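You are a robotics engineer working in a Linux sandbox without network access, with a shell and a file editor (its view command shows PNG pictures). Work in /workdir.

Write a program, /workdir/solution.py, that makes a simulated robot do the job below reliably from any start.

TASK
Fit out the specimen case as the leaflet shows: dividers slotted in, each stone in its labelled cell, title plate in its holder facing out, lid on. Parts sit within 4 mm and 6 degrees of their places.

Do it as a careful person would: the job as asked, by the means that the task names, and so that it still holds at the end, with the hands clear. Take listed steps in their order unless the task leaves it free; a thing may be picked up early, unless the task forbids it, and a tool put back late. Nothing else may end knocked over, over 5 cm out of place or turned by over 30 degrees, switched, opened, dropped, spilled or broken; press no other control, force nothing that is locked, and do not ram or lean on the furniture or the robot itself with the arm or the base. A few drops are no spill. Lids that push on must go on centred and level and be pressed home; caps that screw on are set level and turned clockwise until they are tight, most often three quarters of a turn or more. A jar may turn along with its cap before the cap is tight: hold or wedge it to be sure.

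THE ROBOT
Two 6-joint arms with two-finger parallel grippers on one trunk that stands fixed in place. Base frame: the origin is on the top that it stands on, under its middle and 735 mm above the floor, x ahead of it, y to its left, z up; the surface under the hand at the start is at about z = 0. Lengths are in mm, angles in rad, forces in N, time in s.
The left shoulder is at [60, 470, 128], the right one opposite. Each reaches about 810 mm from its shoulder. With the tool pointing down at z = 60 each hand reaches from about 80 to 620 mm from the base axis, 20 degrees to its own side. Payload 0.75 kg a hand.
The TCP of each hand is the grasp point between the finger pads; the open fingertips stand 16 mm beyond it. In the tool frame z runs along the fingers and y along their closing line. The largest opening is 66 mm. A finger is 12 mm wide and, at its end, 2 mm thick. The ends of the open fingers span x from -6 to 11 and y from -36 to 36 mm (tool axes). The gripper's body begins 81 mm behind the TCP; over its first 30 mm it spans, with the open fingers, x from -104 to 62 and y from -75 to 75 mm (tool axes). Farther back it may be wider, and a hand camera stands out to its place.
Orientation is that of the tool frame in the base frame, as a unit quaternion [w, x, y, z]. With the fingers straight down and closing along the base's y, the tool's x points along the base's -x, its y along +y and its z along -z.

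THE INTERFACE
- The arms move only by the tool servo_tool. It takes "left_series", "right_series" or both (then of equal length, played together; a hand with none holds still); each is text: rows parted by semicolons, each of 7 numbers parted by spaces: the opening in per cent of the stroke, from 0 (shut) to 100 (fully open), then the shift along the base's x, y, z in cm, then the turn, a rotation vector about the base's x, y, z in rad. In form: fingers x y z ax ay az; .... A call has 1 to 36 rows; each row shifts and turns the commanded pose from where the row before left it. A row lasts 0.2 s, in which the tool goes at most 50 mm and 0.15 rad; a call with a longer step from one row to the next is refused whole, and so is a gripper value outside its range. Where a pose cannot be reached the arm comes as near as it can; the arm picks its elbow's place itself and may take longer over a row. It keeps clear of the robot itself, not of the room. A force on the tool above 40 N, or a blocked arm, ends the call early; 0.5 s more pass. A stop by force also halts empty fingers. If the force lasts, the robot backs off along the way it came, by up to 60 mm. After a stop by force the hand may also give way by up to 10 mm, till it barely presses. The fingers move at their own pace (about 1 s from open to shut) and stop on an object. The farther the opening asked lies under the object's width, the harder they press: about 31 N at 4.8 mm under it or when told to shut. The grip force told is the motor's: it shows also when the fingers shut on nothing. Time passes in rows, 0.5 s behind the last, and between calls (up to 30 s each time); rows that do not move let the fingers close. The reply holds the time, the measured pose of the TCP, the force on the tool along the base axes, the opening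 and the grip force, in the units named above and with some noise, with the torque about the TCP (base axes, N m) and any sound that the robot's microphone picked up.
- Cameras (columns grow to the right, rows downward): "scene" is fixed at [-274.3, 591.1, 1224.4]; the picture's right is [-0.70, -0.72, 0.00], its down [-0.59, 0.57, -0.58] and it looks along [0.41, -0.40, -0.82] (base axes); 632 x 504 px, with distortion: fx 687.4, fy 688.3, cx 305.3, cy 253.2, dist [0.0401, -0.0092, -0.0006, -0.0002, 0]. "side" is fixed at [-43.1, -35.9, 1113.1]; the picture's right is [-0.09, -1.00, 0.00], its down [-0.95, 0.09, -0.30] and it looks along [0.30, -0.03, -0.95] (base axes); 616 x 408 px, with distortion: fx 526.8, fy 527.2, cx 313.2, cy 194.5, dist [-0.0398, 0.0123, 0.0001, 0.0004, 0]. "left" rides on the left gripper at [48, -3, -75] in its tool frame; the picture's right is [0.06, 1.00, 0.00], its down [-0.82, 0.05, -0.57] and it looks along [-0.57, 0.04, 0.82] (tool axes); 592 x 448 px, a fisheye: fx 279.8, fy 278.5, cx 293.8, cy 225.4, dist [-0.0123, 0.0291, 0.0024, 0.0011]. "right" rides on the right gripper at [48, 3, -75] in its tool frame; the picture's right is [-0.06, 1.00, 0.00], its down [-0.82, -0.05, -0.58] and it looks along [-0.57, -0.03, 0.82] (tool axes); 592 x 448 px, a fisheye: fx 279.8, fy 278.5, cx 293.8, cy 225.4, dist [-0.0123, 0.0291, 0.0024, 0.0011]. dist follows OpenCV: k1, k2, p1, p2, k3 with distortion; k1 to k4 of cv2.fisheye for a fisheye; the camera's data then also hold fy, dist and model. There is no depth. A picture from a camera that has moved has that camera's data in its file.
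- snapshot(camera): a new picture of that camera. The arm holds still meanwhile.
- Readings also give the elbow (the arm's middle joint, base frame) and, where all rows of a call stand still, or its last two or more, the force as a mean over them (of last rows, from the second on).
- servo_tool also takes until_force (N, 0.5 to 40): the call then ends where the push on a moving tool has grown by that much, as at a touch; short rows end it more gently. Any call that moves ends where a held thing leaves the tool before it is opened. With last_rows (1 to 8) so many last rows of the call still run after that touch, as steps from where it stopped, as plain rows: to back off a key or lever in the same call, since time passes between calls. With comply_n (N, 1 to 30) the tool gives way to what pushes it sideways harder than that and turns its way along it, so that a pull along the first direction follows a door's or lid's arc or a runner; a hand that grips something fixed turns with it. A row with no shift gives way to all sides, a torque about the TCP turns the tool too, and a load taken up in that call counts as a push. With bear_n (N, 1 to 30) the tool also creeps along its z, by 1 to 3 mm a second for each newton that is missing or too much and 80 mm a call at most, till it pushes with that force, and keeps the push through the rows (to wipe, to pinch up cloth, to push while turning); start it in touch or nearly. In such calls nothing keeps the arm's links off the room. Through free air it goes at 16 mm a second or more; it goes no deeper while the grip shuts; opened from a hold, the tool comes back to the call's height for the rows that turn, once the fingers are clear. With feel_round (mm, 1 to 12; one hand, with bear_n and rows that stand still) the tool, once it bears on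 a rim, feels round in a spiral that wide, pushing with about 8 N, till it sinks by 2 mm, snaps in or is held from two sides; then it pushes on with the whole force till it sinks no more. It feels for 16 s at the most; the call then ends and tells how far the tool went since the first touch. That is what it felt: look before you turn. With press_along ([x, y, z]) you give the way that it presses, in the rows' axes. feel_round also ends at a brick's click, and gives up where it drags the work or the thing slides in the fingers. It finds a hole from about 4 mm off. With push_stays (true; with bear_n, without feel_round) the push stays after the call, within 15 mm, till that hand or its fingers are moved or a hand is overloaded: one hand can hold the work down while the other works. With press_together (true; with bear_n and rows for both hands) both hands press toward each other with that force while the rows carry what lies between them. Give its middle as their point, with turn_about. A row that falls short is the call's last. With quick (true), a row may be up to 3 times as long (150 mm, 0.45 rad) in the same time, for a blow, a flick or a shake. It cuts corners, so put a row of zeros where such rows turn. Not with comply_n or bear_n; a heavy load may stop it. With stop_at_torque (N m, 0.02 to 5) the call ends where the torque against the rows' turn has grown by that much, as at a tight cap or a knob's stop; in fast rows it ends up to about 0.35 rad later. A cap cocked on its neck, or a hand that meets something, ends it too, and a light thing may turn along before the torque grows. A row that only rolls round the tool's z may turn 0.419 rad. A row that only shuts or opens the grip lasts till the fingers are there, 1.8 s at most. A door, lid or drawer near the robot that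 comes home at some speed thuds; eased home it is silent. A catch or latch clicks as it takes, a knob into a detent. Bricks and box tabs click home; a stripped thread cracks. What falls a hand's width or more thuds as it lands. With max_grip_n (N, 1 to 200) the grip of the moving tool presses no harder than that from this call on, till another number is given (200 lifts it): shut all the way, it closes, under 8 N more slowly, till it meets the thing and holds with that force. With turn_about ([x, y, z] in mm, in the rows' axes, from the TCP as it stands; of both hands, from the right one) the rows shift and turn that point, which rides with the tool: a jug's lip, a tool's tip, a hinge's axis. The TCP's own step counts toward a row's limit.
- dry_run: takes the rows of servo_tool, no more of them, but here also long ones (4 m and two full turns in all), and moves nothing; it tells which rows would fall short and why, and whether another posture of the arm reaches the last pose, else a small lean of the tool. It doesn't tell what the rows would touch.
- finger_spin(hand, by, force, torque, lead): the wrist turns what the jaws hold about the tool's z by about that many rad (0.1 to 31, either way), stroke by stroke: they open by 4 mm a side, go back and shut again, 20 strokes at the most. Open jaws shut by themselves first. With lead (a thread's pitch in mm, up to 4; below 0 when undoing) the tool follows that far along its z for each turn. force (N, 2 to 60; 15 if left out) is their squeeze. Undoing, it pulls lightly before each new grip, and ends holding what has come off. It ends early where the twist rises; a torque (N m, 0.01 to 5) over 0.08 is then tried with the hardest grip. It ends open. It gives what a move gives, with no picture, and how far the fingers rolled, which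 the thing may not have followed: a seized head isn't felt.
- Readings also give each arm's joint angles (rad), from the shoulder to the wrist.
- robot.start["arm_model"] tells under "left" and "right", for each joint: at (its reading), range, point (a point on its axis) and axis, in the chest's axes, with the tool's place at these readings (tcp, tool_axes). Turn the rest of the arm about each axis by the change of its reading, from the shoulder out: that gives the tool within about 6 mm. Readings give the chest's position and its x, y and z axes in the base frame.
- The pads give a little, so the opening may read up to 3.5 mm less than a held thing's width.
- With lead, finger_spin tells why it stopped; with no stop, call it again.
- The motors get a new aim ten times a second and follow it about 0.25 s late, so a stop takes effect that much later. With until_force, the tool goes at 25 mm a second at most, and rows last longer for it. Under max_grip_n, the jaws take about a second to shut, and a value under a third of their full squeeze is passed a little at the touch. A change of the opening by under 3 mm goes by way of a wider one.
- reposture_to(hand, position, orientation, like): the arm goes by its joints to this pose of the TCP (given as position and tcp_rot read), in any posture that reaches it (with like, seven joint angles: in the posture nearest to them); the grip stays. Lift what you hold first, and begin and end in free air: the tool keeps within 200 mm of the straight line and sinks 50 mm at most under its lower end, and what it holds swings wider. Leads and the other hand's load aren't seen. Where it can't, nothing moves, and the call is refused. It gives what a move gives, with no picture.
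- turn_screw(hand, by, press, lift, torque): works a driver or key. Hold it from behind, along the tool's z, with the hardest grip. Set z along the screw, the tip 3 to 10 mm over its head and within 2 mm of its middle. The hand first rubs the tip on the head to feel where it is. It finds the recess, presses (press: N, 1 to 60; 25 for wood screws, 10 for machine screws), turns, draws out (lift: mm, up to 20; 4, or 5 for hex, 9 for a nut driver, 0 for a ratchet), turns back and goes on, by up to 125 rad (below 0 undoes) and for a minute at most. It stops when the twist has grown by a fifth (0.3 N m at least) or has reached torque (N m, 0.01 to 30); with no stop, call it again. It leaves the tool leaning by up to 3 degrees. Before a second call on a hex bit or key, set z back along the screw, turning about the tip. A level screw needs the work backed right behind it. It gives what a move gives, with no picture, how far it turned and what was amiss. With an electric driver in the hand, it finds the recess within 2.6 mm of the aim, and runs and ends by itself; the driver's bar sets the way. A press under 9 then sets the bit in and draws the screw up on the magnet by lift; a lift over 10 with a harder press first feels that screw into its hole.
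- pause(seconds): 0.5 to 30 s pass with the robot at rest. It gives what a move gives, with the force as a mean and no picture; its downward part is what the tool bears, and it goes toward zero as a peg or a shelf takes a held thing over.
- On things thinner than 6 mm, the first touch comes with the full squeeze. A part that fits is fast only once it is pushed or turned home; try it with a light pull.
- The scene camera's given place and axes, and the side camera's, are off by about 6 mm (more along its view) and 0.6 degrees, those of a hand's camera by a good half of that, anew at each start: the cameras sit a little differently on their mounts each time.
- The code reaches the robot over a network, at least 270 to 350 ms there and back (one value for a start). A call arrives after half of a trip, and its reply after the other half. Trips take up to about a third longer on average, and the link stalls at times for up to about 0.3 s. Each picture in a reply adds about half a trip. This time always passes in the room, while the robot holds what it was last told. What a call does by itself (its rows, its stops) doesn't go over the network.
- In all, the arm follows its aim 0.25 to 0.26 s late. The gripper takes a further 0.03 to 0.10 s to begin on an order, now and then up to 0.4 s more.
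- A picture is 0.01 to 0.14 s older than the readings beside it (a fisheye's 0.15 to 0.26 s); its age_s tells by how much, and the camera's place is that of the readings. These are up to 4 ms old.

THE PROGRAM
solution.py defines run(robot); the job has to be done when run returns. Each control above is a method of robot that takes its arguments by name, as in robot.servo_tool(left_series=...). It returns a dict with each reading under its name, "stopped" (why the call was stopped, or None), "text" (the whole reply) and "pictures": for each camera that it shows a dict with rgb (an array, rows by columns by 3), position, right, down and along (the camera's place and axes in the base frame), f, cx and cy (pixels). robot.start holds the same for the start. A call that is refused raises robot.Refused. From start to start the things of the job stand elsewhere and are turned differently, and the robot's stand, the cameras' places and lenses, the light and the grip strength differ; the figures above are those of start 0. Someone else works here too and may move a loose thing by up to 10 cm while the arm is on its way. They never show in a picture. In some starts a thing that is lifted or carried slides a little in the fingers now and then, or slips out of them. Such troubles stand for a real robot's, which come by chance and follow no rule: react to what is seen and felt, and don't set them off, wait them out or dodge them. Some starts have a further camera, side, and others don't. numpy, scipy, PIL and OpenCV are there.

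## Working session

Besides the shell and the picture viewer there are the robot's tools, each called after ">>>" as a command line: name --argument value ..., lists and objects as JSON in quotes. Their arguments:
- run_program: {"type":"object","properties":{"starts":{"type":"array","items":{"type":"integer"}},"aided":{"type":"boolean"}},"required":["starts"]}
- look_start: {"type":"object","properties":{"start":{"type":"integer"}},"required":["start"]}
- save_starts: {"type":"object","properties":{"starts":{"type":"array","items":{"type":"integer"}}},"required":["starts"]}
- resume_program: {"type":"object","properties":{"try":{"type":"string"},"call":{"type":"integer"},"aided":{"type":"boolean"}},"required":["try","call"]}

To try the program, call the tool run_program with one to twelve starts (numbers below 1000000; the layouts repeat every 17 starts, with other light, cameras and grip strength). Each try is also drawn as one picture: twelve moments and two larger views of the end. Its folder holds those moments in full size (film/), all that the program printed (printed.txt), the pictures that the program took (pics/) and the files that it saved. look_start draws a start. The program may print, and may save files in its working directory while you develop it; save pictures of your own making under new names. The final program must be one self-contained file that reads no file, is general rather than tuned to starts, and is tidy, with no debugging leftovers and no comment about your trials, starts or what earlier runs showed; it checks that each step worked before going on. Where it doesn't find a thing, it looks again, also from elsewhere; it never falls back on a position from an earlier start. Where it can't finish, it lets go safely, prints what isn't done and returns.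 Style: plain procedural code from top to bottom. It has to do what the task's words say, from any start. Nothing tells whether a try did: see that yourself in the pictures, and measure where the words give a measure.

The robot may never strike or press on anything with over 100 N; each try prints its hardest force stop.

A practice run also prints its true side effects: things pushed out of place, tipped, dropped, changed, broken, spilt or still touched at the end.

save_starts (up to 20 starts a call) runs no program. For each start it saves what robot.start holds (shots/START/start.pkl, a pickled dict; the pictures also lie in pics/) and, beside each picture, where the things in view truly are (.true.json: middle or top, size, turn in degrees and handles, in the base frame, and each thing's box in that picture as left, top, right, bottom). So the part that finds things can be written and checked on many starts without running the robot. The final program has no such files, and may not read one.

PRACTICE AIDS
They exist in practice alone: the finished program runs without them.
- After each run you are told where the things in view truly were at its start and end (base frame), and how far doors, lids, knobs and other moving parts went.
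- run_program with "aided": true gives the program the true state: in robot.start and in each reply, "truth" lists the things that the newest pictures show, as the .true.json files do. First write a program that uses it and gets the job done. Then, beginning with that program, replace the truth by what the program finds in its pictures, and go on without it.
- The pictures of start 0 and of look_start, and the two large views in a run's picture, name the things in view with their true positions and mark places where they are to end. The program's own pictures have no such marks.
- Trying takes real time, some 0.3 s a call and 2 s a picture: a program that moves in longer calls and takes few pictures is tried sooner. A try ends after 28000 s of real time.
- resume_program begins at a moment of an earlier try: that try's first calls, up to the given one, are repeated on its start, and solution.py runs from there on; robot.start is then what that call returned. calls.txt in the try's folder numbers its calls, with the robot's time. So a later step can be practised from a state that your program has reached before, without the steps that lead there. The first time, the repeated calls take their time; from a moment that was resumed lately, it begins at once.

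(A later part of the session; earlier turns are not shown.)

```bash
cd /workdir; cat parts/40* parts/45* parts/50* parts/60*
```

```text
# --------------------------------------------------------------------------
# Pictures from the hand cameras
# --------------------------------------------------------------------------

BEST_SIGHT = np.radians(12)     # from the tool's axis: the part of the picture the fingers leave free


def camera_pose(shot, errors=None):
    hand = shot['hand']
    errors = arms[hand]['errors'] if errors is None else errors
    tool = shot['correction'] @ tool_pose(hand, shot['joints'], errors)
    return tool @ to_pose(errors[12:]) @ CAMERA_MOUNT[hand]


def project(shot, points):
    """Pixels of points given in the camera's frame."""
    radius = np.hypot(points[..., 0], points[..., 1]) + 1e-9
    angle = np.minimum(np.arctan2(radius, points[..., 2]), 1.5)
    scale = angle * np.polyval(np.r_[shot['dist'][::-1], 1], angle ** 2) / radius
    return points[..., :2] * scale[..., None] * shot['focal'] + shot['centre']


def sample(image, pixels, interpolation=cv2.INTER_LINEAR):
    pixels = pixels.astype(np.float32)
    return cv2.remap(image, pixels[..., 0], pixels[..., 1], interpolation)


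def photograph(hand):
    picture = session['robot'].snapshot(camera=hand)['pictures'][hand]
    return {'hand': hand, 'joints': arms[hand]['joints'], 'rgb': np.array(picture['rgb']),
            'focal': np.array([picture['f'], picture['fy']]), 'dist': np.array(picture['dist']),
            'centre': np.array([picture['cx'], picture['cy']]), 'correction': np.eye(4),
            'arms': {name: (arm['joints'], arm['width']) for name, arm in arms.items()}}


def open_view(shot):
    """Mask of the pixels in which the robot is not in its own way."""
    if 'open' in shot:
        return shot['open']
    hand, to_camera = shot['hand'], inverse(camera_pose(shot))
    mask = np.zeros(shot['rgb'].shape[:2], np.uint8)
    cv2.circle(mask, np.int32(shot['centre']).tolist(), int(1.1 * shot['focal'][0]), 1, -1)
    cv2.rectangle(mask, (0, 0), (mask.shape[1] - 1, mask.shape[0] - 1), 0, 4)

    def cover(points, border):
        outline = cv2.convexHull(np.int32(project(shot, apply(to_camera, points))))
        cv2.fillConvexPoly(mask, outline, 0)
        cv2.polylines(mask, [outline], True, 0, border)

    for name, (joints, width) in shot['arms'].items():
        for side in (-1, 1):
            finger = apply(tool_pose(name, joints), finger_points(width, side))
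            for first in range(0, len(finger) - 6, 6):
                cover(finger[first:first + 12], 5)
            cover(apply(tool_pose(name, joints),
                        grid((-35, 30), side * (width / 2 + np.array([8, 36])), (-50, -74))), 5)
        middles, radii = arm_balls(name, joints, hand_balls(width))
        own = 12 if name == hand else len(radii)
        for middle, radius in zip(middles[0, -own:], radii[-own:]):
            if radius > 0 and apply(to_camera, middle)[2] > radius / 2:
                cover(middle + grid(*[(-0.7, 0.7)] * 3) * radius * 0.9, 1)
    shot['open'] = mask
    return mask


def plan_points(frame, size, scale):
    """Points in rows (along y) and columns (along x) that tile a rectangle round a frame."""
    x, y = np.meshgrid(*[(np.arange(round(side / scale)) + 0.5) * scale - side / 2 for side in size])
    return apply(frame, np.dstack([x, y, 0 * x]))


def plan_view(shot, frame, size, scale):
    """The picture as it falls on a rectangle in the frame's xy plane, and where it is valid."""
    columns, rows = (round(side / scale) for side in size)
    coarse = 4 if columns % 4 == rows % 4 == 0 and columns > 200 else 1
    pixels = project(shot, plan_points(inverse(camera_pose(shot)) @ frame, size, scale * coarse))
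    pixels = cv2.resize(np.float32(pixels), (columns, rows))
    valid = sample(open_view(shot), pixels, cv2.INTER_NEAREST) > 0
    return sample(shot['rgb'], pixels).astype(np.float32), valid


def behind(eye, points, boxes, shrink):
    """Which points are hidden from the eye by one of the boxes."""
    rays = (points - eye)[:, None] + 1e-9
    half = np.maximum(boxes[:, 3:] - shrink, 0.1)
    one, two = (boxes[:, :3] - half - eye) / rays, (boxes[:, :3] + half - eye) / rays
    enter, leave = np.minimum(one, two).max(axis=-1), np.maximum(one, two).min(axis=-1)
    return ((enter < leave) & (enter < 1) & (leave > 0)).any(axis=1)


def hidden(eye, points, skip=()):
    """Which points of the room a known thing hides from the eye."""
    covered = behind(eye, points, FIXTURES, 0)
    for name, thing in things.items():
        if name not in skip and name not in doubted:
            back = inverse(thing['pose'])
            covered |= behind(apply(back, eye), apply(back, points), thing['shape']['screens'], 0.3)
    return covered


def view_pose(hand, target, bearing, slant, distance):
    """The tool pose whose camera looks at the target along a bearing, slanted from the plumb."""
    sight = shift(*target) @ turn('z', bearing) @ turn('y', -np.asarray(slant))
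    return (sight @ shift(z=distance) @ turn('y', BEST_SIGHT) @ POINTING_DOWN
            @ shift(*-CAMERA_MOUNT[hand][:3, 3]))


def behind_arm(hand, eye, points):
    """Which points an arm hides from the eye."""
    middles, radii = arm_balls(hand, arms[hand]['joints'], hand_balls(arms[hand]['width']))
    rays, middles = (points - eye)[:, None], middles[0] - eye
    along = np.clip((rays * middles).sum(axis=2) / length(rays) ** 2, 0, 1)
    return (length(along[..., None] * rays - middles) < radii + 5).any(axis=1)


def look(hand, points, eye, skip=()):
    """Photograph some points from as near to the wished place as the arm can safely get."""
    points, other = np.atleast_2d(points), OTHER[hand]
    target, busy = points.mean(axis=0), bool(arms[other]['held'])
    arms[hand]['opening'] = 0 if arms[hand]['held'] else FULL_OPENING
    choices = grid(np.radians(range(0, 360, 15)), np.radians(range(-10, 70, 10)))
    tools = np.vstack([view_pose(hand, target, *choices.T, length(eye - target) * factor)
                       for factor in (1, 1.25, 1.6, 2)])
    joints = joints_for(hand, tools)
    reachable = joint_margin(joints) > 0.02
    joints, eyes = joints[reachable], (tools @ CAMERA_MOUNT[hand])[reachable, :3, 3]
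    cost = length(eyes - eye) + 8 * np.abs(joints - arms[hand]['joints']).sum(axis=1)
    views = []
    for index in np.argsort(cost):
        if len(views) < 25 and clearance(hand, joints[index], other_arm=busy)[0] > 24:
            unseen = hidden(eyes[index], points, skip) | (busy & behind_arm(other, eyes[index], points))
            views.append((cost[index] + 400 * unseen.mean(), index))
    for _, index in sorted(views)[:6]:
        if not busy and behind_arm(other, eyes[index], points).any():
            rest(other)
        if not busy or free_path(hand, joints[index]) is not None:
            travel(hand, joints[index])
            return photograph(hand)
    raise Trouble(f'the {hand} camera cannot get a view')


# --------------------------------------------------------------------------
# The shapes of the job's things
# --------------------------------------------------------------------------

def edges(*corners, closed=False, piece=12, ink=False):
    """Pieces (middle, half vector, printed or not) of the line through some corners."""
    corners = np.array(corners, float)
    pieces = []
    for start, end in zip(corners, np.roll(corners, -1, axis=0) if closed else corners[1:]):
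        count = max(1, round(length(end - start) / piece))
        pieces += [np.r_[start + (end - start) * (index + 0.5) / count,
                         (end - start) * 0.42 / count, ink] for index in range(count)]
    return np.array(pieces)


def rectangle(half_x, half_y, z, **options):
    return edges((half_x, half_y, z), (-half_x, half_y, z), (-half_x, -half_y, z),
                 (half_x, -half_y, z), closed=True, **options)


def circle(x, y, z, radius, count=14, **options):
    angles = np.arange(count) * 2 * np.pi / count
    radius /= np.cos(np.pi / count) ** 0.7
    return edges(*np.c_[x + radius * np.cos(angles), y + radius * np.sin(angles), 0 * angles + z],
                 closed=True, piece=99, **options)


def make_shape(boxes, *edge_lists, screens=None):
    boxes = np.reshape(boxes, (-1, 6))
    return {'boxes': boxes, 'screens': boxes if screens is None else np.reshape(screens, (-1, 6)),
            'edges': np.vstack([np.zeros((0, 7)), *edge_lists])}


# The outline of the open fingers as a hand's camera sees it, in the tool frame.
FINGERS = make_shape([(0, 0, -200, 1, 1, 1)], *[line for s in (-1, 1) for line in (
    edges((6.7, 33 * s, 16), (0.2, 33 * s, 16), piece=2.2),
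    edges((-1.9, 33 * s, 14), (-6.5, 33 * s, -14), piece=6),
    edges((8.9, 35 * s, 14), (13.2, 45 * s, -8), piece=5))])

# The case's frame lies on the middle of its card, x away from the plate holder.
CARD_HEIGHT, LINER_HEIGHT, RIM_HEIGHT, PITCH = 19.4, 33.6, 41.6, 62.0
CELLS = grid((PITCH, 0, -PITCH), np.array([1.5, 0.5, -0.5, -1.5]) * PITCH, [0])
RING_OFFSET, RING_RADIUS = -3.1, 18.6
# How much each cell's ring darkens the card in red, green and blue.
RING_INKS = np.array([(6, 8, 4), (3, 4, 9), (7, 4, 6), (1, 1, 1), (3, 6.5, 7), (4, 6, 7),
                      (7, 6, 3), (0, 0.5, 9), (1, 1, 1), (1, 9, 4), (1, 1, 1), (1, 5, 9)])
CASE_WALLS = [wall for s in (-1, 1) for wall in (
    box((96 * s, 102 * s), (-133, 133), (-10, RIM_HEIGHT)),
    box((-102, 102), (127 * s, 133 * s), (-10, RIM_HEIGHT)),
    box((91 * s, 96 * s), (-127, 127), (0, LINER_HEIGHT)),
    box((-96, 96), (122 * s, 127 * s), (0, LINER_HEIGHT)))]
RINGS = make_shape(CASE_WALLS, *[circle(*cell, RING_RADIUS, ink=True) for cell in CELLS])
CASE = make_shape(
    CASE_WALLS + [box((-96, 96), (-127, 127), (-10, 0)), box((-109.3, -102), (-39.5, 39.5), (-8, 17.5))],
    *[circle(*cell + (RING_OFFSET, 0, 0), RING_RADIUS, ink=True) for cell in CELLS],
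    rectangle(102, 133, RIM_HEIGHT), rectangle(91, 122, LINER_HEIGHT), rectangle(91, 122, 0, piece=24),
    rectangle(102, 133, -10, piece=24), screens=CASE_WALLS)

# The lid's frame lies on the middle of its top.
LID_BARS = [bar for s in (-1, 1) for bar in (box((83.7 * s, 95.5 * s), (-126.3, 126.3), (-8, 0)),
                                             box((-95.5, 95.5), (114.3 * s, 126.3 * s), (-8, 0)))]
KNOB = box((-7, 7), (-7, 7), (0, 21.5))
LID = make_shape([box((-95.5, 95.5), (-126.3, 126.3), (-8, 0)), KNOB],
                 rectangle(95.5, 126.3, 0), rectangle(83.7, 114.3, 0), rectangle(95.5, 126.3, -8, piece=24),
                 circle(0, 0, 21.5, 9.2, count=12), screens=LID_BARS)


def slab(half_length, half_width, half_height, notches=(), notched_edge=1):
    """A strip that stands along x round its middle, notched from its upper or lower edge."""
    x, z = half_length, half_height
    lines = [edges((end, -half_width, level), (end, half_width, level))
             for end in (-x, x) for level in (-z, z)]
    for y in (-half_width, half_width):
        outline = [(x, y, -z), (-x, y, -z), (-x, y, z)]
        for place in notches:
            outline += [(place - 2.2, y, z), (place - 2.2, y, 0), (place + 2.2, y, 0), (place + 2.2, y, z)]
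        lines.append(edges(*np.array(outline + [(x, y, z)]) * (1, 1, notched_edge), closed=True, piece=10))
    return make_shape([(0, 0, 0, x, half_width, z)], *lines)


LONG_DIVIDER = slab(126.5, 2, 13, (-PITCH, 0, PITCH))
SHORT_DIVIDER = slab(95.5, 2, 13, (-PITCH / 2, PITCH / 2), -1)
PLATE = slab(35, 1.5, 15.5)

MAT = make_shape([box((-159.5, 159.5), (-440, 440), (-MAT_TOP, 0))], rectangle(159.5, 440, 0, piece=24),
                 rectangle(151.7, 428, 0, piece=24), screens=[])
# The leaflet's frame lies on the middle of its lower edge; it leans back along x.
LEAFLET = make_shape(
    [box((0.46 * z, 190), (-213, 213), (z, z + 20)) for z in range(0, 280, 20)],
    edges((129, 210.7, 276), (0, 210.7, 1), (0, -210.7, 1), (129, -210.7, 276), piece=16),
    screens=[box((0.47 * z + 24, 150), (-205, 205), (z, z + 40)) for z in range(0, 240, 40)])


# --------------------------------------------------------------------------
# Fitting a thing's edges to pictures
# --------------------------------------------------------------------------

def trace(shot, shape, pose, spread, skip):
    """Search across each visible edge piece of a shape for edges in the picture.

    Gives, for each piece, the offsets (pixels) and weights of the edges found, and how a
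    small change of the pose, in units of spread, moves the piece across itself.
    """
    camera = camera_pose(shot)
    to_camera, eye = inverse(camera) @ pose, camera[:3, 3]
    pieces = shape['edges']
    spots = pieces[:, None, :3] + np.linspace(-1, 1, 7)[:, None] * pieces[:, None, 3:6]
    pixels = project(shot, apply(to_camera, spots))
    tangent = pixels[:, -1] - pixels[:, 0]
    seen = sample(open_view(shot), pixels, cv2.INTER_NEAREST).all(axis=1) & (length(tangent) > 2)
    for end in (0, -1):
        seen[seen] = ~(hidden(eye, apply(pose, spots[seen, end]), skip)
                       | behind(apply(inverse(pose), eye), spots[seen, end], shape['screens'], 0.3))
    if not seen.any():
        return None
    pieces, pixels, tangent = pieces[seen], pixels[seen], tangent[seen]
    normal = tangent[:, ::-1] * [1, -1] / length(tangent)[:, None]
    moved = [project(shot, apply(to_camera @ to_pose(nudge), pieces[:, :3]))
             for nudge in np.diag(spread) / 100]
    rates = ((np.array(moved) - pixels[:, 3]) * normal).sum(axis=2).T * 100

    reach = int(np.clip(2.5 * np.percentile(length(rates), 90), 3, 45)) + 4
    offsets = np.arange(-reach, reach + 0.1, 0.5)
    band = (pixels[:, :, None] + normal[:, None, None] * offsets[:, None]).reshape(-1, len(offsets), 2)
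    colours = sample(shot['rgb'].astype(np.float32), band, cv2.INTER_CUBIC)
    colours = colours.reshape(len(pieces), 7, -1, 3).mean(axis=1)
    smooth = cv2.GaussianBlur(colours, (7, 1), 1.1)
    level = cv2.blur(colours.mean(axis=2), (17, 1)) + 12
    step = length(np.roll(smooth, 1, axis=1) - np.roll(smooth, -1, axis=1))
    before, after = np.roll(smooth, 5, axis=1), np.roll(smooth, -5, axis=1)
    line = np.maximum(length(before + after - 2 * smooth) - length(before - after), 0) / 2
    ink = pieces[:, 6:] > 0
    strength = np.where(ink, length(before + after - 2 * smooth), step) / level
    low, high = np.roll(strength, 1, axis=1), np.roll(strength, -1, axis=1)
    peak = (strength > low) & (strength >= high) & (np.abs(offsets) < reach - 2.5)
    peak &= sample(open_view(shot), band[3::7], cv2.INTER_NEAREST) > 0
    place = offsets + 0.25 * (low - high) / np.minimum(low + high - 2 * strength, -1e-6)
    contrast = np.where(ink, line / level, strength) * peak
    best = np.argsort(-contrast, axis=1)[:, :8]
    contrast = np.take_along_axis(contrast, best, axis=1)
    return {'points': pieces[:, :3], 'pixels': pixels[:, 3], 'normal': normal, 'rates': rates,
            'offsets': np.take_along_axis(place * peak, best, axis=1),
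            'weights': contrast ** 2 / (contrast ** 2 + 0.06 ** 2)}


def agreement(offsets, weights, predicted, blur):
    """How well each piece lies on a picture edge, and that edge's offset."""
    match = weights * np.exp(-0.5 * np.minimum((offsets - predicted[..., None]) / blur, 9) ** 2)
    nearest = match.argmax(axis=-1)[..., None]
    return (np.take_along_axis(match, nearest, axis=-1)[..., 0],
            np.take_along_axis(np.broadcast_to(offsets, match.shape), nearest, axis=-1)[..., 0])


def best_change(rates, offsets, weights, done, tries):
    """The change of pose, in units of its spread, that lays the most pieces on edges."""
    guesses = np.zeros((1, 6))
    if tries:
        places = np.arange(-50, 50.1, 0.5)
        table = agreement(offsets[:, None], weights[:, None], places, 1.5)[0]
        table -= cv2.blur(table, (41, 1))
        random = np.random.default_rng(0)
        for scatter in (1.0, 0.3):
            guesses = np.repeat(guesses, tries // len(guesses), axis=0)
            guesses = guesses + scatter * random.normal(size=guesses.shape)
            columns = np.clip(np.rint(guesses @ rates.T * 2).astype(int) + 100, 0, 200)
            score = table[np.arange(len(rates)), columns].sum(axis=1)
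            guesses = guesses[np.argsort(-score)[:16]]
        guesses = np.vstack([guesses, np.zeros(6)])
    for blur in (2, 1.5, 1.2, 1, 0.8, 0.8, 0.8) if tries else (1, 0.8, 0.7, 0.6, 0.6):
        match, target = agreement(offsets, weights, guesses @ rates.T, blur)
        normal = np.einsum('gn,ni,nj->gij', match / blur ** 2, rates, rates) + np.eye(6)
        pull = (match * target / blur ** 2) @ rates - done
        guesses = np.linalg.solve(normal, pull[..., None])[..., 0]
    score = agreement(offsets, weights, guesses @ rates.T, 0.8)[0].sum(axis=1)
    return guesses[np.argmax(score - 0.5 * length(guesses + done) ** 2)]


def fit(shape, pose, shots, spread, skip=(), tries=2400):
    """Lay a shape on the pictures, starting from a pose that is off by about spread.

    The spread is in the shape's axes (3 in mm, 3 in degrees). Gives the pose and a quality
    (0 to 1) that is high if the pictures confirm many edges, in every part of the shape.
    """
    spread = np.r_[spread[:3], np.radians(spread[3:])] + 1e-4
    done = np.zeros(6)
    for scale, tries in ((1, tries), (0.3, tries // 4), (0.05, 0)):
        traces = [found for shot in shots
                  if (found := trace(shot, shape, pose, spread * scale, skip))]
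        if not traces:
            return pose, 0.0
        points, rates, offsets, weights = (np.vstack([found[key] for found in traces])
                                           for key in ('points', 'rates', 'offsets', 'weights'))
        scale = scale if tries else 1
        rates = rates if tries else rates / 0.05
        change = best_change(rates, offsets, weights, done * scale, tries)
        pose = pose @ to_pose(change * scale * spread)
        done += change * scale
    match = agreement(offsets, weights, rates @ change, 0.9)[0]
    part = (3 * points[:, 0] / (np.abs(shape['edges'][:, 0]).max() + 0.1) + 3).astype(int)
    shares = (np.bincount(part, match) + 6 * match.mean()) / (np.bincount(part) + 6)
    return pose, (2 * match.mean() + shares.min()) / 3 * match.sum() / (match.sum() + 3)


# --------------------------------------------------------------------------
# Finding the case's card, and learning the arms' errors from its rings
# --------------------------------------------------------------------------

def search_rings(shot, frame, size, angles):
    """Score and pose of the best match of the card's twelve rings round a frame."""
    image, valid = plan_view(shot, frame, size, 1.0)
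    image = np.log(cv2.GaussianBlur(image, (0, 0), 0.7) + 10)
    ink = cv2.morphologyEx(image, cv2.MORPH_BLACKHAT, np.ones((5, 5)))
    ink *= (valid / np.maximum(1, ink.max(axis=2) / 0.2))[..., None]
    ink = cv2.resize(ink, None, fx=0.5, fy=0.5, interpolation=cv2.INTER_AREA)
    rows, columns = ink.shape[:2]
    away = np.hypot(*np.mgrid[-14:15, -14:15]) * 2
    margin, best = 75, (0.0, frame)
    for scale in np.arange(0.88, 1.14, 0.04):
        ring = np.exp(-0.5 * ((away - RING_RADIUS * scale) / 1.5) ** 2)
        disc = 1.0 * (away < (RING_RADIUS + 5) * scale)
        rings = np.maximum(cv2.filter2D(ink, -1, ring / ring.sum() - disc / disc.sum()), 1e-6)
        likeness = (rings / length(rings)[..., None]) @ (RING_INKS.T / length(RING_INKS))
        maps = np.float32(np.sqrt(length(rings))[..., None] * np.exp(15 * (likeness - 1)))
        maps = cv2.blur(cv2.dilate(maps, np.ones((3, 3))), (3, 3))
        maps = [np.pad(layer, margin) for layer in cv2.split(maps)]
        for angle in angles:
            steps = np.rint(apply(turn('z', angle), CELLS) * scale / 2).astype(int) + margin
            total = sum(layer[y:y + rows, x:x + columns] for layer, (x, y, _) in zip(maps, steps))
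            _, score, _, (column, row) = cv2.minMaxLoc(total)
            if score > best[0]:
                pose = frame @ shift(2 * column + 1 - size[0] / 2, 2 * row + 1 - size[1] / 2)
                eye = camera_pose(shot)[:3, 3]
                pose[:3, 3] = eye + (pose[:3, 3] - eye) / scale
                best = score, pose @ turn('z', angle)
    return best


def sighting(shot, shape, pose, spread):
    """A shape's pose before the camera, and the weights that go with that measurement; or None."""
    pose, quality = fit(shape, pose, [shot], spread, skip=things)
    if quality < 0.48:
        return None
    found = trace(shot, shape, pose, np.full(6, 1e-4), things)
    good = agreement(found['offsets'], found['weights'], np.zeros(len(found['rates'])), 0.6)[0] > 0.4
    view = inverse(camera_pose(shot)) @ pose
    points = apply(view, found['points'][good])
    moved = np.array([project(shot, apply(to_pose(nudge), points)) for nudge in np.eye(6) * 1e-4])
    rates = ((moved - project(shot, points)) * found['normal'][good]).sum(axis=2) * 1e4
    unsteady = np.repeat([0.25, 0.0008], 3) * (0.3 if shape is FINGERS else 1)
    variance = 0.2 * inverse(rates @ rates.T + 1e-6 * np.eye(6)) + np.diag(unsteady ** 2)
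    return {'shot': shot, 'shape': shape, 'view': view,
            'weights': np.linalg.cholesky(inverse(variance)).T}


def sight_rings(shot, card):
    pose = search_rings(shot, card, (320, 380), np.radians(np.arange(-9, 10, 3)))[1]
    return sighting(shot, RINGS, pose, (3, 3, 5, 3, 3, 1.5))


def sight_fingers(shots):
    """The open fingers, which stay put in one hand's pictures, tell how its camera is mounted."""
    blend = np.uint8(np.percentile([shot['rgb'] for shot in shots], 70, axis=0))
    shot = shots[0] | {'rgb': blend, 'open': np.ones(blend.shape[:2], np.uint8)}
    return sighting(shot, FINGERS, tool_pose(shot['hand'], shot['joints']), (3, 3, 4, 0.3, 0.3, 0.3))


def solve_errors(sightings, card):
    """The arms' errors and the card's pose that explain the sightings, and those which fit."""
    def unpack(unknowns):
        errors = {hand: unknowns[18 * index:18 * index + 18] * ERROR_SIZE
                  for index, hand in enumerate(HANDS)}
        return errors, card @ shift(*unknowns[36:38] * 30) @ turn('z', unknowns[38] * 0.1)

    def misses(unknowns):
        errors, pose = unpack(unknowns)
        rows = []
        for seen in sightings:
            shot, own = seen['shot'], errors[seen['shot']['hand']]
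            place = pose if seen['shape'] is RINGS else tool_pose(shot['hand'], shot['joints'], own)
            miss = inverse(seen['view'] @ inverse(place) @ camera_pose(shot, own))
            rows.append(seen['weights'] @ np.r_[miss[:3, 3], cv2.Rodrigues(miss[:3, :3])[0][:, 0]])
        return np.array(rows)

    def softened(unknowns, scale):
        rows = misses(unknowns)
        size = length(rows)[:, None] / scale + 1e-6
        return np.r_[(rows * np.sqrt(np.log1p(size ** 2)) / size).ravel(), unknowns]

    unknowns = np.zeros(39)
    for scale in (100, 20, 5):
        unknowns = least_squares(softened, unknowns, args=[scale], max_nfev=6).x
    fits = (length(misses(unknowns)) < 6) & (np.abs(unknowns[:36]).max() < 5)
    return *unpack(unknowns), list(itertools.compress(sightings, fits))


def varied_views(hand, card, count):
    """Joint angles, as unlike each other as can be, from which the card is in view."""
    choices = grid(np.radians(range(0, 360, 15)), np.radians(range(-10, 45, 10)))
    target = card[:3, 3] + (0, 25 * SIDE[hand], 0)
    joints = joints_for(hand, np.vstack([view_pose(hand, target, *choices.T, distance)
                                         for distance in (200, 270)]))
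    joints = joints[joint_margin(joints) > 0.08]
    joints = joints[clearance(hand, joints, floor=MAT_TOP + 30, other_arm=False) > 45]
    chosen = [arms[hand]['joints']]
    for _ in range(min(count, len(joints))):
        apart = length((joints[:, None] - np.array(chosen)) * [2, 2, 1.5, 1.5, 1.5, 0.5])
        chosen.append(joints[apart.min(axis=1).argmax()])
    return sorted(chosen[1:], key=lambda angles: angles[5])


# Places for the camera in a look over the table: x, distance from the middle, bearing inward.
SURVEY = ((340, 40, -90), (260, 320, -90), (100, 80, 0), (100, 240, 0), (500, 320, -60),
          (460, 360, 0), (380, 200, 90), (260, 560, 90), (420, 560, 90), (620, 480, 150))


def survey(hand, height):
    rest(OTHER[hand])
    arms[hand]['opening'] = FULL_OPENING
    shots = []
    for x, y, bearing in SURVEY:
        eye = x, y * SIDE[hand], height
        joints = joints_for(hand, view_pose(hand, eye, -np.radians(bearing) * SIDE[hand], 0.1, 0))
        if joint_margin(joints) > 0 and clearance(hand, joints, other_arm=False)[0] > 20:
            travel(hand, joints)
            shots.append(photograph(hand))
    return shots


def find_card(shots):
    """The card's rough pose, and the pictures that look down on its part of the table."""
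    table = shift(400, 0, CARD_HEIGHT)
    points = plan_points(table, (300, 400), 10)
    facing = sorted(shots, key=lambda shot: -nearness(shot, points)[
        plan_view(shot, table, (300, 400), 10)[1]].sum())[:4]
    card = max((search_rings(shot, table, (600, 700), np.radians(range(-180, 180, 4)))
                for shot in facing), key=lambda found: found[0])[1]
    card[2, 3] = CARD_HEIGHT
    return card, facing


def learn_errors(shots, card):
    """Learn the arms' errors from pictures of the card. Gives the card's pose, if all adds up."""
    sightings = [sight_rings(shot, card) for shot in shots]
    sightings += [sight_fingers([shot for shot in shots if shot['hand'] == hand]) for hand in HANDS]
    sightings = list(filter(None, sightings))
    errors, card, fitting = solve_errors(sightings, card)
    kinds = [(seen['shot']['hand'], seen['shape'] is RINGS) for seen in fitting]
    print('   calibration', len(sightings), [kinds.count((hand, rings)) for hand in HANDS for rings in (True, False)])
    if len(sightings) - len(fitting) > 2 or any(
            kinds.count((hand, True)) < 5 or (hand, False) not in kinds for hand in HANDS):
        return None
    for hand in HANDS:
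        arms[hand]['errors'] = errors[hand]
    return card


def calibrate():
    """Look over the table and view the card from all sides. Gives both sets of pictures, and the card."""
    for height in (320, 300, 340):
        shots = [shot for hand in HANDS for shot in survey(hand, height)]
        card, card_shots = find_card(shots)
        for hand in HANDS:
            rest(OTHER[hand])
            for joints in varied_views(hand, card, 8):
                travel(hand, joints)
                card_shots.append(photograph(hand))
        if (card := learn_errors(card_shots, card)) is not None:
            for shot in shots + card_shots:
                shot.pop('open', None)
            return shots, card_shots[4:], card
    raise Trouble('the rings on the card of the case were not seen well enough')
```

```bash
cd /workdir; cat parts/70* parts/75* parts/80*
```

```text
# --------------------------------------------------------------------------
# Searching for things by their outlines
# --------------------------------------------------------------------------

TABLE_MIDDLE, TABLE_SIZE = (380, 0), (768, 1344)


def nearness(shot, points):
    """The weight of a picture for some points: the more squarely it looks down on them, the more."""
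    rays = camera_pose(shot)[:3, 3] - points
    return np.float32(np.maximum(rays[..., 2], 0) / length(rays)) ** 5


def footprint(pose, boxes, points, margin):
    """Which points lie over some boxes, seen from above."""
    corners = np.vstack([part[:3] + (part[3:] + 0.1) * grid(*[(-1, 1)] * 3) for part in boxes])
    outline = cv2.convexHull(np.float32(apply(pose, corners)[:, :2]))[:, 0]
    inside = np.ones(points.shape[:-1], bool)
    for corner, side in zip(outline, np.roll(outline, -1, axis=0) - outline):
        inside[inside] = (points[inside][:, :2] - corner) @ (side[::-1] * [1, -1]) < margin * length(side)
    return inside


def covered(points, names, margin):
    """Which points lie over one of these things or over a foot of the robot."""
    places = [(things[name]['pose'], things[name]['shape']['boxes']) for name in names]
    places += [(np.eye(4), np.array(foot)) for foot in (FIXTURES, *STANDS.values())]
    return np.any([footprint(*place, points, margin) for place in places], axis=0)


def plan_edges(shots, frame, size):
    """The edges in a level plane that the pictures agree on, as vectors of twice their angle."""
    points = plan_points(frame, size, 8)
    total, weight = 0, 0.1
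    for shot in shots:
        image, valid = plan_view(shot, frame, size, 1.0)
        image = np.log(cv2.GaussianBlur(image, (0, 0), 0.7) + 10)
        dx, dy = (cv2.Sobel(image, -1, order, 1 - order, scale=0.125) for order in (1, 0))
        vectors = cv2.merge([cv2.transform(part, np.ones((1, 3))) for part in (dy * dy - dx * dx, -2 * dx * dy)])
        share = cv2.resize(nearness(shot, points), size) * valid
        vectors *= (share / (cv2.magnitude(*cv2.split(vectors)) + 0.04 ** 2))[..., None]
        total, weight = total + vectors, weight + share
    total = total / weight[..., None]
    return total - cv2.blur(total, (21, 21))


def search(shape, lie, shots, middle, size, avoid):
    """Likely poses of a shape that lies like this, but is shifted and turned on the table."""
    middles, halves = apply(lie, shape['edges'][:, :3]), shape['edges'][:, 3:6] @ lie[:3, :3].T
    levels, counts = np.unique(middles[:, 2].round(1), return_counts=True)
    level = levels[counts > len(middles) / 10].max()
    top = np.flatnonzero(np.abs(middles[:, 2] - level) < 0.1)
    top = top[::1 + len(top) // 70]
    frame = shift(*middle, level)
    vectors = cv2.GaussianBlur(plan_edges(shots, frame, size), (0, 0), 1.0)
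    vectors = cv2.resize(vectors, None, fx=0.5, fy=0.5, interpolation=cv2.INTER_AREA)
    points = plan_points(frame, size, 2)
    vectors[covered(points, avoid, 6)] = 0
    reach = int(length(middles[top, :2]).max() / 2) + 2
    across, diagonal = (np.pad(layer, reach) for layer in cv2.split(vectors))
    rows, columns = vectors.shape[:2]
    directions = (2 * np.arctan2(halves[top, 1], halves[top, 0]) + 1).round(3) % 6.283 - 1
    best, best_angle = np.zeros((2, rows, columns), np.float32)
    for angle in np.arange(-np.pi / 2, np.pi / 2, max(1.6 / reach, 0.015)):
        score = np.zeros((rows, columns), np.float32)
        steps = np.rint(apply(turn('z', angle), middles[top]) / 2).astype(int) + reach
        for direction in np.unique(directions.round(2)):
            doubled = direction + 2 * angle
            layer = cv2.addWeighted(across, np.cos(doubled), diagonal, np.sin(doubled), 0)
            for x, y, _ in steps[directions.round(2) == direction]:
                score += layer[y:y + rows, x:x + columns]
        best_angle[score > best] = angle
        np.maximum(best, score, out=best)
    poses = []
    for _ in range(12):
        column, row = cv2.minMaxLoc(best)[3]
        poses.append(shift(*points[row, column, :2]) @ turn('z', best_angle[row, column]) @ lie)
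        core = np.percentile(middles[top, :2], (15, 85), axis=0).T
        best[footprint(poses[-1] @ inverse(lie), [box(*core, (0, 0))], points, 8)
             & (np.abs(np.sin(best_angle - best_angle[row, column])) < 0.3)] = 0
    return poses


def best_views(shots, shape, pose, count):
    """The pictures that show a shape best."""
    points = apply(pose, shape['edges'][::3, :3])

    def worth(shot):
        local = apply(inverse(camera_pose(shot)), points)
        seen = sample(open_view(shot), project(shot, local)[None], cv2.INTER_NEAREST)[0]
        return (seen / length(local)).sum()

    return sorted(shots, key=worth, reverse=True)[:count]


# --------------------------------------------------------------------------
# Finding the stones and telling them apart
# --------------------------------------------------------------------------

TONE_MIX = np.float32([[1, -1, 0], [0, -1, 1], [1 / 3, 1 / 3, 1 / 3]])
MAT_TINT, WOOD_TINT = np.array([-0.17, 0.03]), np.array([0.14, -0.2])


# In the order of the cells: length, width and height; redness, blueness and lightness; and how
# much those three vary with the light.
STONES = {
    'amethyst': ((37, 31, 27), (0.42, 0.93, -0.25), (0.08, 0.12, 0.2)),
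    'pyrite': ((29, 26, 25), (0.06, -0.68, 0.45), (0.09, 0.4, 0.45)),
    'malachite': ((39, 30, 21), (-0.94, -0.41, -0.18), (0.14, 0.08, 0.2)),
    'quartz crystal': ((41, 24, 20), (-0.02, 0.07, 0.66), (0.05, 0.06, 0.22)),
    'jasper': ((36, 30, 23), (1.05, -0.15, -0.38), (0.14, 0.08, 0.2)),
    'ammonite': ((39, 37, 16), (0.23, -0.25, 0.07), (0.06, 0.07, 0.2)),
    'sodalite': ((36, 31, 25), (-0.36, 0.7, -0.06), (0.09, 0.12, 0.2)),
    'sulphur': ((35, 31, 26), (0.04, -0.96, 0.38), (0.05, 0.16, 0.22)),
    'obsidian': ((36, 28, 22), (-0.02, 0.11, -0.94), (0.06, 0.07, 0.3)),
    'rose quartz': ((35, 30, 25), (0.18, 0.14, 0.59), (0.07, 0.06, 0.2)),
    'sea urchin': ((38, 36, 22), (-0.04, 0.06, 0.47), (0.05, 0.06, 0.2)),
    'carnelian': ((38, 27, 21), (0.51, -0.86, 0.03), (0.11, 0.12, 0.2))}


def tones(shot, frame, size, scale):
    """A plan view in logarithms of redness, blueness and lightness; the card counts as white."""
    image, valid = plan_view(shot, frame, size, scale)
    return cv2.transform(np.log(image + 8), TONE_MIX) - arms[shot['hand']]['white'], valid


def learn_white(shots, card):
    for hand in HANDS:
        arms[hand]['white'] = np.float32(0)
        views = [tones(shot, card, (120, 180), 3) for shot in shots if shot['hand'] == hand]
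        arms[hand]['white'] = np.median(np.vstack([view[valid] for view, valid in views]),
                                        axis=0) * np.float32([1, 1, 0])


def is_ground(view):
    return np.minimum(length(view[..., :2] - MAT_TINT), length(view[..., :2] - WOOD_TINT)) < 0.14


def stone_spots(shots, middle, size, avoid, height=15):
    """Places, best first, where something of a stone's size stands out from the table or the mat."""
    frame = shift(*middle, height)
    points = plan_points(frame, size, 4)
    free = ~covered(points, avoid, 5)
    angles = np.arange(12) * np.pi / 6
    steps = np.rint(np.c_[np.cos(angles), np.sin(angles)] * 7).astype(int)
    total, weight = 0, 0.1
    for shot in shots:
        view, valid = tones(shot, frame, size, 2)
        view = cv2.resize(view, points.shape[1::-1], interpolation=cv2.INTER_AREA)
        view = cv2.GaussianBlur(view, (0, 0), 0.9)
        share = nearness(shot, points)
        valid = valid[::2, ::2] & free & (share > 0.02)
        valid[valid] = ~hidden(camera_pose(shot)[:3, 3], points[valid], set(things) - set(avoid))
        valid = cv2.erode(np.uint8(valid), np.ones((3, 3))) > 0
        known = np.array([np.roll(valid, step, (0, 1)) for step in steps])
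        ground = np.array([np.roll(is_ground(view), step, (0, 1)) for step in steps]) & known
        contrasts = [length((view - np.roll(view, step, (0, 1))) * np.float32([1, 1, 0.5])) for step in steps]
        contrast = np.sort(np.where(known, contrasts, 9), axis=0)[1]
        share *= valid & (known.sum(axis=0) > 6)
        total = total + share * contrast / (contrast + 0.15) * np.minimum(ground.sum(axis=0) / 6, 1)
        weight = weight + share
    score = cv2.GaussianBlur(total / weight, (0, 0), 1.3)
    spots = []
    while score.max() > 0.17 and len(spots) < 50:
        spots.append(points[np.unravel_index(score.argmax(), score.shape)])
        score[length(points - spots[-1]) < 30] = 0
    return spots


def best_ring(scores):
    """For each ray (row), the step (column) at which a smooth closed line gains the most."""
    rays, steps = scores.shape
    bend = 0.035 * np.subtract.outer(np.arange(steps), np.arange(steps)) ** 2
    total, sources = np.zeros(steps), []
    for row in np.tile(scores, (2, 1)):
        sources.append((total - bend).argmax(axis=1))
        total = (total - bend).max(axis=1) + row
    line = [total.argmax()]
    for source in sources[:0:-1]:
        line.append(source[line[-1]])
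    return np.roll(line[::-1][rays // 2:rays // 2 + rays], rays // 2)


def stone_outline(shot, middle):
    """Trace the stone that lies about here: its middle, its widths, its colours; or None."""
    angles, radii = np.arange(48) * np.pi / 24, np.arange(0, 32, 0.5)
    rays = np.c_[np.cos(angles), np.sin(angles)]
    for _ in range(3):
        view, valid = tones(shot, shift(*middle), (66, 66), 0.5)
        pixels = 65.5 + 2 * rays[:, None] * radii[:, None]
        polar, valid = sample(cv2.GaussianBlur(view, (0, 0), 1.2), pixels), sample(np.uint8(valid), pixels, 0) > 0
        if valid[:, :40].mean() < 0.97:
            return None
        ground = polar[:, -10:].mean(axis=1)
        change = polar - ground[:, None]
        unlike = (length(change[..., :2]) / 0.12) ** 2 + (change[..., 2] / np.where(change[..., 2] > 0, 0.2, 0.45)) ** 2
        unlike = cv2.blur(np.float32(unlike / (unlike + 1)), (7, 1))
        edge = length(np.gradient(polar, axis=1) * [1, 1, 0.6]) ** 2
        edge = edge / (edge + 0.025 ** 2)
        scores = edge + np.roll(unlike, 4, axis=1) - np.roll(unlike, -5, axis=1)
        line = 14 + best_ring(scores[:, 14:54])
        hull = cv2.convexHull(np.float32(rays * radii[line, None]))
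        moments = cv2.moments(hull)
        offset = np.array([moments['m10'], moments['m01'], 0]) / moments['m00']
        middle = middle + offset
        if length(offset) < 1.5:
            break
    inside = polar[(radii < 0.8 * radii[line, None]) & (radii > 2)]
    on_wood = ground[:, 0] - ground[:, 1] > 0.07
    return {'middle': middle, 'widths': np.ptp(hull[:, 0] @ rays[:24].T, axis=0), 'hull': hull[:, 0] - offset[:2],
            'near': nearness(shot, middle), 'eye': camera_pose(shot)[:3, 3],
            'closed': np.sort(scores[np.arange(48), line])[:32].mean(),
            'tone': np.median(inside, axis=0) - (0, 0, np.median(ground[:, 2] - 0.3 * on_wood)),
            'spread': np.std(inside, axis=0), 'ground': is_ground(ground).mean()}


def mismatch(name, outline):
    """How unlike a traced outline is to the named stone."""
    size, tone, variation = STONES[name]
    blur = 2.0 + 6 * (1 - outline['near'])
    misses = np.r_[(outline['tone'] - tone) / variation,
                   (outline['widths'].max() - size[0]) / (1.5 * blur),
                   (outline['widths'].min() - size[1]) / blur]
    return (3 * np.log1p(misses ** 2 / 5).sum() + np.log(np.divide(variation, (0.07, 0.1, 0.2))).sum() / 2
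            + 12 * max(1.1 - outline['closed'], 0))


def support_height(points):
    return np.select([footprint(things[name]['pose'], things[name]['shape']['boxes'], points, 0)
                      for name in ('case', 'mat')], [CARD_HEIGHT, MAT_TOP], 0)


def note_stone(name, outline):
    """Enter a stone among the things; its frame's y runs the way in which it is narrowest."""
    widths, height = outline['widths'], STONES[name][0][2]
    narrowest = widths.argmin()
    widths = np.roll(widths, -narrowest)
    middle, eye = outline['middle'], outline['eye']
    level = support_height(middle + grid((-7, 0, 7), (-7, 0, 7), [0])).mean() + height / 2
    middle = eye + (middle - eye) * (level - eye[2]) / (middle[2] - eye[2])
    shape = make_shape([(0, 0, 0, widths[12] / 2 - 1, widths[0] / 2 - 1, height / 2)])
    things[name] = {'shape': shape, 'widths': widths,
                    'pose': shift(*middle) @ turn('z', narrowest * np.pi / 24 - np.pi / 2)}
    doubted.discard(name)


def stone_costs(names, seen):
    """The mismatch of each name with a stone's outlines; the clearer views count for more."""
    return np.average([[mismatch(name, outline) for name in names] for outline in seen], axis=0,
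                      weights=[outline['near'] / length(outline['eye'] - outline['middle']) ** 3
                               for outline in seen])


def find_stones(names, shots, middle=TABLE_MIDDLE, size=TABLE_SIZE):
    """Share out the names among the stones that the pictures show and that have none yet."""
    avoid = [name for name in things if name not in (*names, *doubted, 'mat')]
    sightings = []
    for spot in stone_spots(shots, middle, size, avoid):
        views = [shot for shot in sorted(shots, key=lambda shot: -nearness(shot, spot))[:8]
                 if nearness(shot, spot) > 0.1
                 and not hidden(camera_pose(shot)[:3, 3], spot[None], names)[0]]
        seen = list(itertools.islice(filter(None, (stone_outline(shot, spot) for shot in views)), 3))
        if not seen or any(length(seen[0]['middle'] - other[0]['middle']) < 18 for other in sightings):
            continue
        best, second = np.sort(stone_costs(STONES, seen))[:2]
        if best < 9 and (best > 4 or second < best + 4 or seen[0]['near'] < 0.5):
            spot = seen[0]['middle']
            with contextlib.suppress(Trouble):
                shot = look(nearest_hand(spot), spot, spot + (0, 0, 200), names)
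                seen = [*filter(None, [stone_outline(shot, spot)]), *seen]
        if best < 9:
            sightings.append(seen)
    costs = np.full((len(names), len(sightings) + len(names)), 8.0)
    for column, seen in enumerate(sightings):
        costs[:, column] = stone_costs(names, seen)
    for row, column in zip(*linear_sum_assignment(costs)):
        if column < len(sightings):
            note_stone(names[row], sightings[column][0])
            print('   %s %.1f next %.1f/%.1f' % (names[row], costs[row, column], np.sort(np.delete(costs[row], column))[0], np.sort(np.delete(costs[:, column], row), axis=0)[:1].sum()), things[names[row]]['pose'][:3, 3].round())


# --------------------------------------------------------------------------
# Knowing where everything is
# --------------------------------------------------------------------------

LONG_DIVIDERS = ('first long divider', 'second long divider')
SHORT_DIVIDERS = ('first short divider', 'second short divider', 'third short divider')
DIVIDERS = LONG_DIVIDERS + SHORT_DIVIDERS
SHAPES = {'case': CASE, 'mat': MAT, 'leaflet': LEAFLET, 'lid': LID,
          **dict.fromkeys(LONG_DIVIDERS, LONG_DIVIDER), **dict.fromkeys(SHORT_DIVIDERS, SHORT_DIVIDER),
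          'title plate': PLATE}
HALF_TURN = turn('z', np.pi)


def note(name, pose):
    """Enter where a part is; what sits in the case goes along with it."""
    things.setdefault(name, {'shape': SHAPES[name]})['pose'] = pose
    doubted.discard(name)
    for thing in things.values():
        if name == 'case' and 'seat' in thing:
            thing['pose'] = pose @ thing['seat']


def lies(name):
    """The ways in which a part may lie on the table, the likeliest first."""
    boxes = SHAPES[name]['boxes']
    foot = (boxes[:, 5] - boxes[:, 2]).max()
    if name in ('mat', 'leaflet'):
        return [shift(z=foot)]
    return [shift(z=MAT_TOP + foot), shift(z=foot)]


def find_part(name, shots, middle=TABLE_MIDDLE, size=TABLE_SIZE):
    shape = SHAPES[name]
    avoid = [other for other, thing in things.items() if other not in (name, *doubted)
             and (other != 'mat' or name == 'leaflet') and 'seat' not in thing]
    skip = [other for other in things if other not in avoid]
    spread = (3, 12, 0.5, 0.1, 1, 1) if name == 'leaflet' else (3, 2, 0.3, 0.1, 0.1, 1)
    for lie in lies(name):
        poses = search(shape, lie, shots, middle, size, avoid)
        if name in ('case', 'leaflet'):
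            poses += [pose @ HALF_TURN for pose in poses]
        pose, quality = max((fit(shape, pose, best_views(shots, shape, pose, 4), spread, skip)
                             for pose in poses), key=lambda found: found[1])
        print('   find', name, round(quality, 2), pose[:3, 3].round(), round(np.degrees(heading(pose))))
        if quality > 0.56:
            return note(name, pose)


def find(names, shots, *region):
    for name in names:
        if name in SHAPES:
            find_part(name, shots, *region)
    if stones := [name for name in names if name in STONES]:
        find_stones(stones, shots, *region)


def is_known(name):
    return name in things and name not in doubted


def find_again(name):
    """Look round the place where a thing was last seen, then over the whole table."""
    if name in things:
        middle = np.r_[things[name]['pose'][:2, 3], 25]
        hand = nearest_hand(middle)
        shots = [look(hand, middle + (*aside, 0), middle + (*aside, 270) + (-40, 0, 0), things)
                 for aside in ((0, 60), (0, -60), (-70, 0))]
        find([name], shots, middle[:2], (480, 480))
    for height in (300, 350):
        if not is_known(name):
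            find([name], [shot for hand in free_hands() for shot in survey(hand, height)])
    if not is_known(name):
        raise Trouble(f'the {name} is nowhere to be seen')


def confirm(name, shot):
    """Make a thing's place exact from a close picture, in which it has to show where expected."""
    thing = things[name]
    if name in STONES:
        outline = stone_outline(shot, thing['pose'][:3, 3])
        print('   confirm', name, outline and round(mismatch(name, outline), 1))
        if outline and mismatch(name, outline) < 7:
            return note_stone(name, outline)
    else:
        pose, spread = thing['pose'], (2, 2, 0, 0, 0, 0.7)
        if name == 'case':
            pose = shift(*pose[:2, 3], CARD_HEIGHT) @ turn('z', heading(pose))
            spread = 2, 2, 1, 0.2, 0.2, 0.7
        pose, quality = fit(thing['shape'], pose, [shot], spread, [name])
        print('   confirm', name, round(quality, 2), (gap(thing['pose'], pose) * [1, 1, 1, 57, 57, 57]).round(1))
        if quality > 0.45:
            return note(name, pose)
    doubted.add(name)
    raise Trouble(f'the {name} is not where it was')


def explore():
    """Look over the table, learn the arms' errors and find the things of the job."""
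    # Until it has been seen, the space beyond the hands counts as taken.
    things['unseen'] = {'pose': np.eye(4), 'shape': make_shape(
        box((495, 700), (-260, 260), (0, 310)), screens=[])}
    shots, card_shots, card = calibrate()
    learn_white(card_shots, card)
    unseen = things.pop('unseen')
    note('case', card @ shift(-RING_OFFSET))
    find_part('mat', shots)
    if not is_known('mat'):
        raise Trouble('the mat was not found')
    find_part('leaflet', shots, things['mat']['pose'][:2, 3] + (270, 0), (304, 800))
    find(['lid', *DIVIDERS, 'title plate'], shots)
    find(STONES, shots + card_shots)
    if not is_known('leaflet'):
        things['unseen'] = unseen
```

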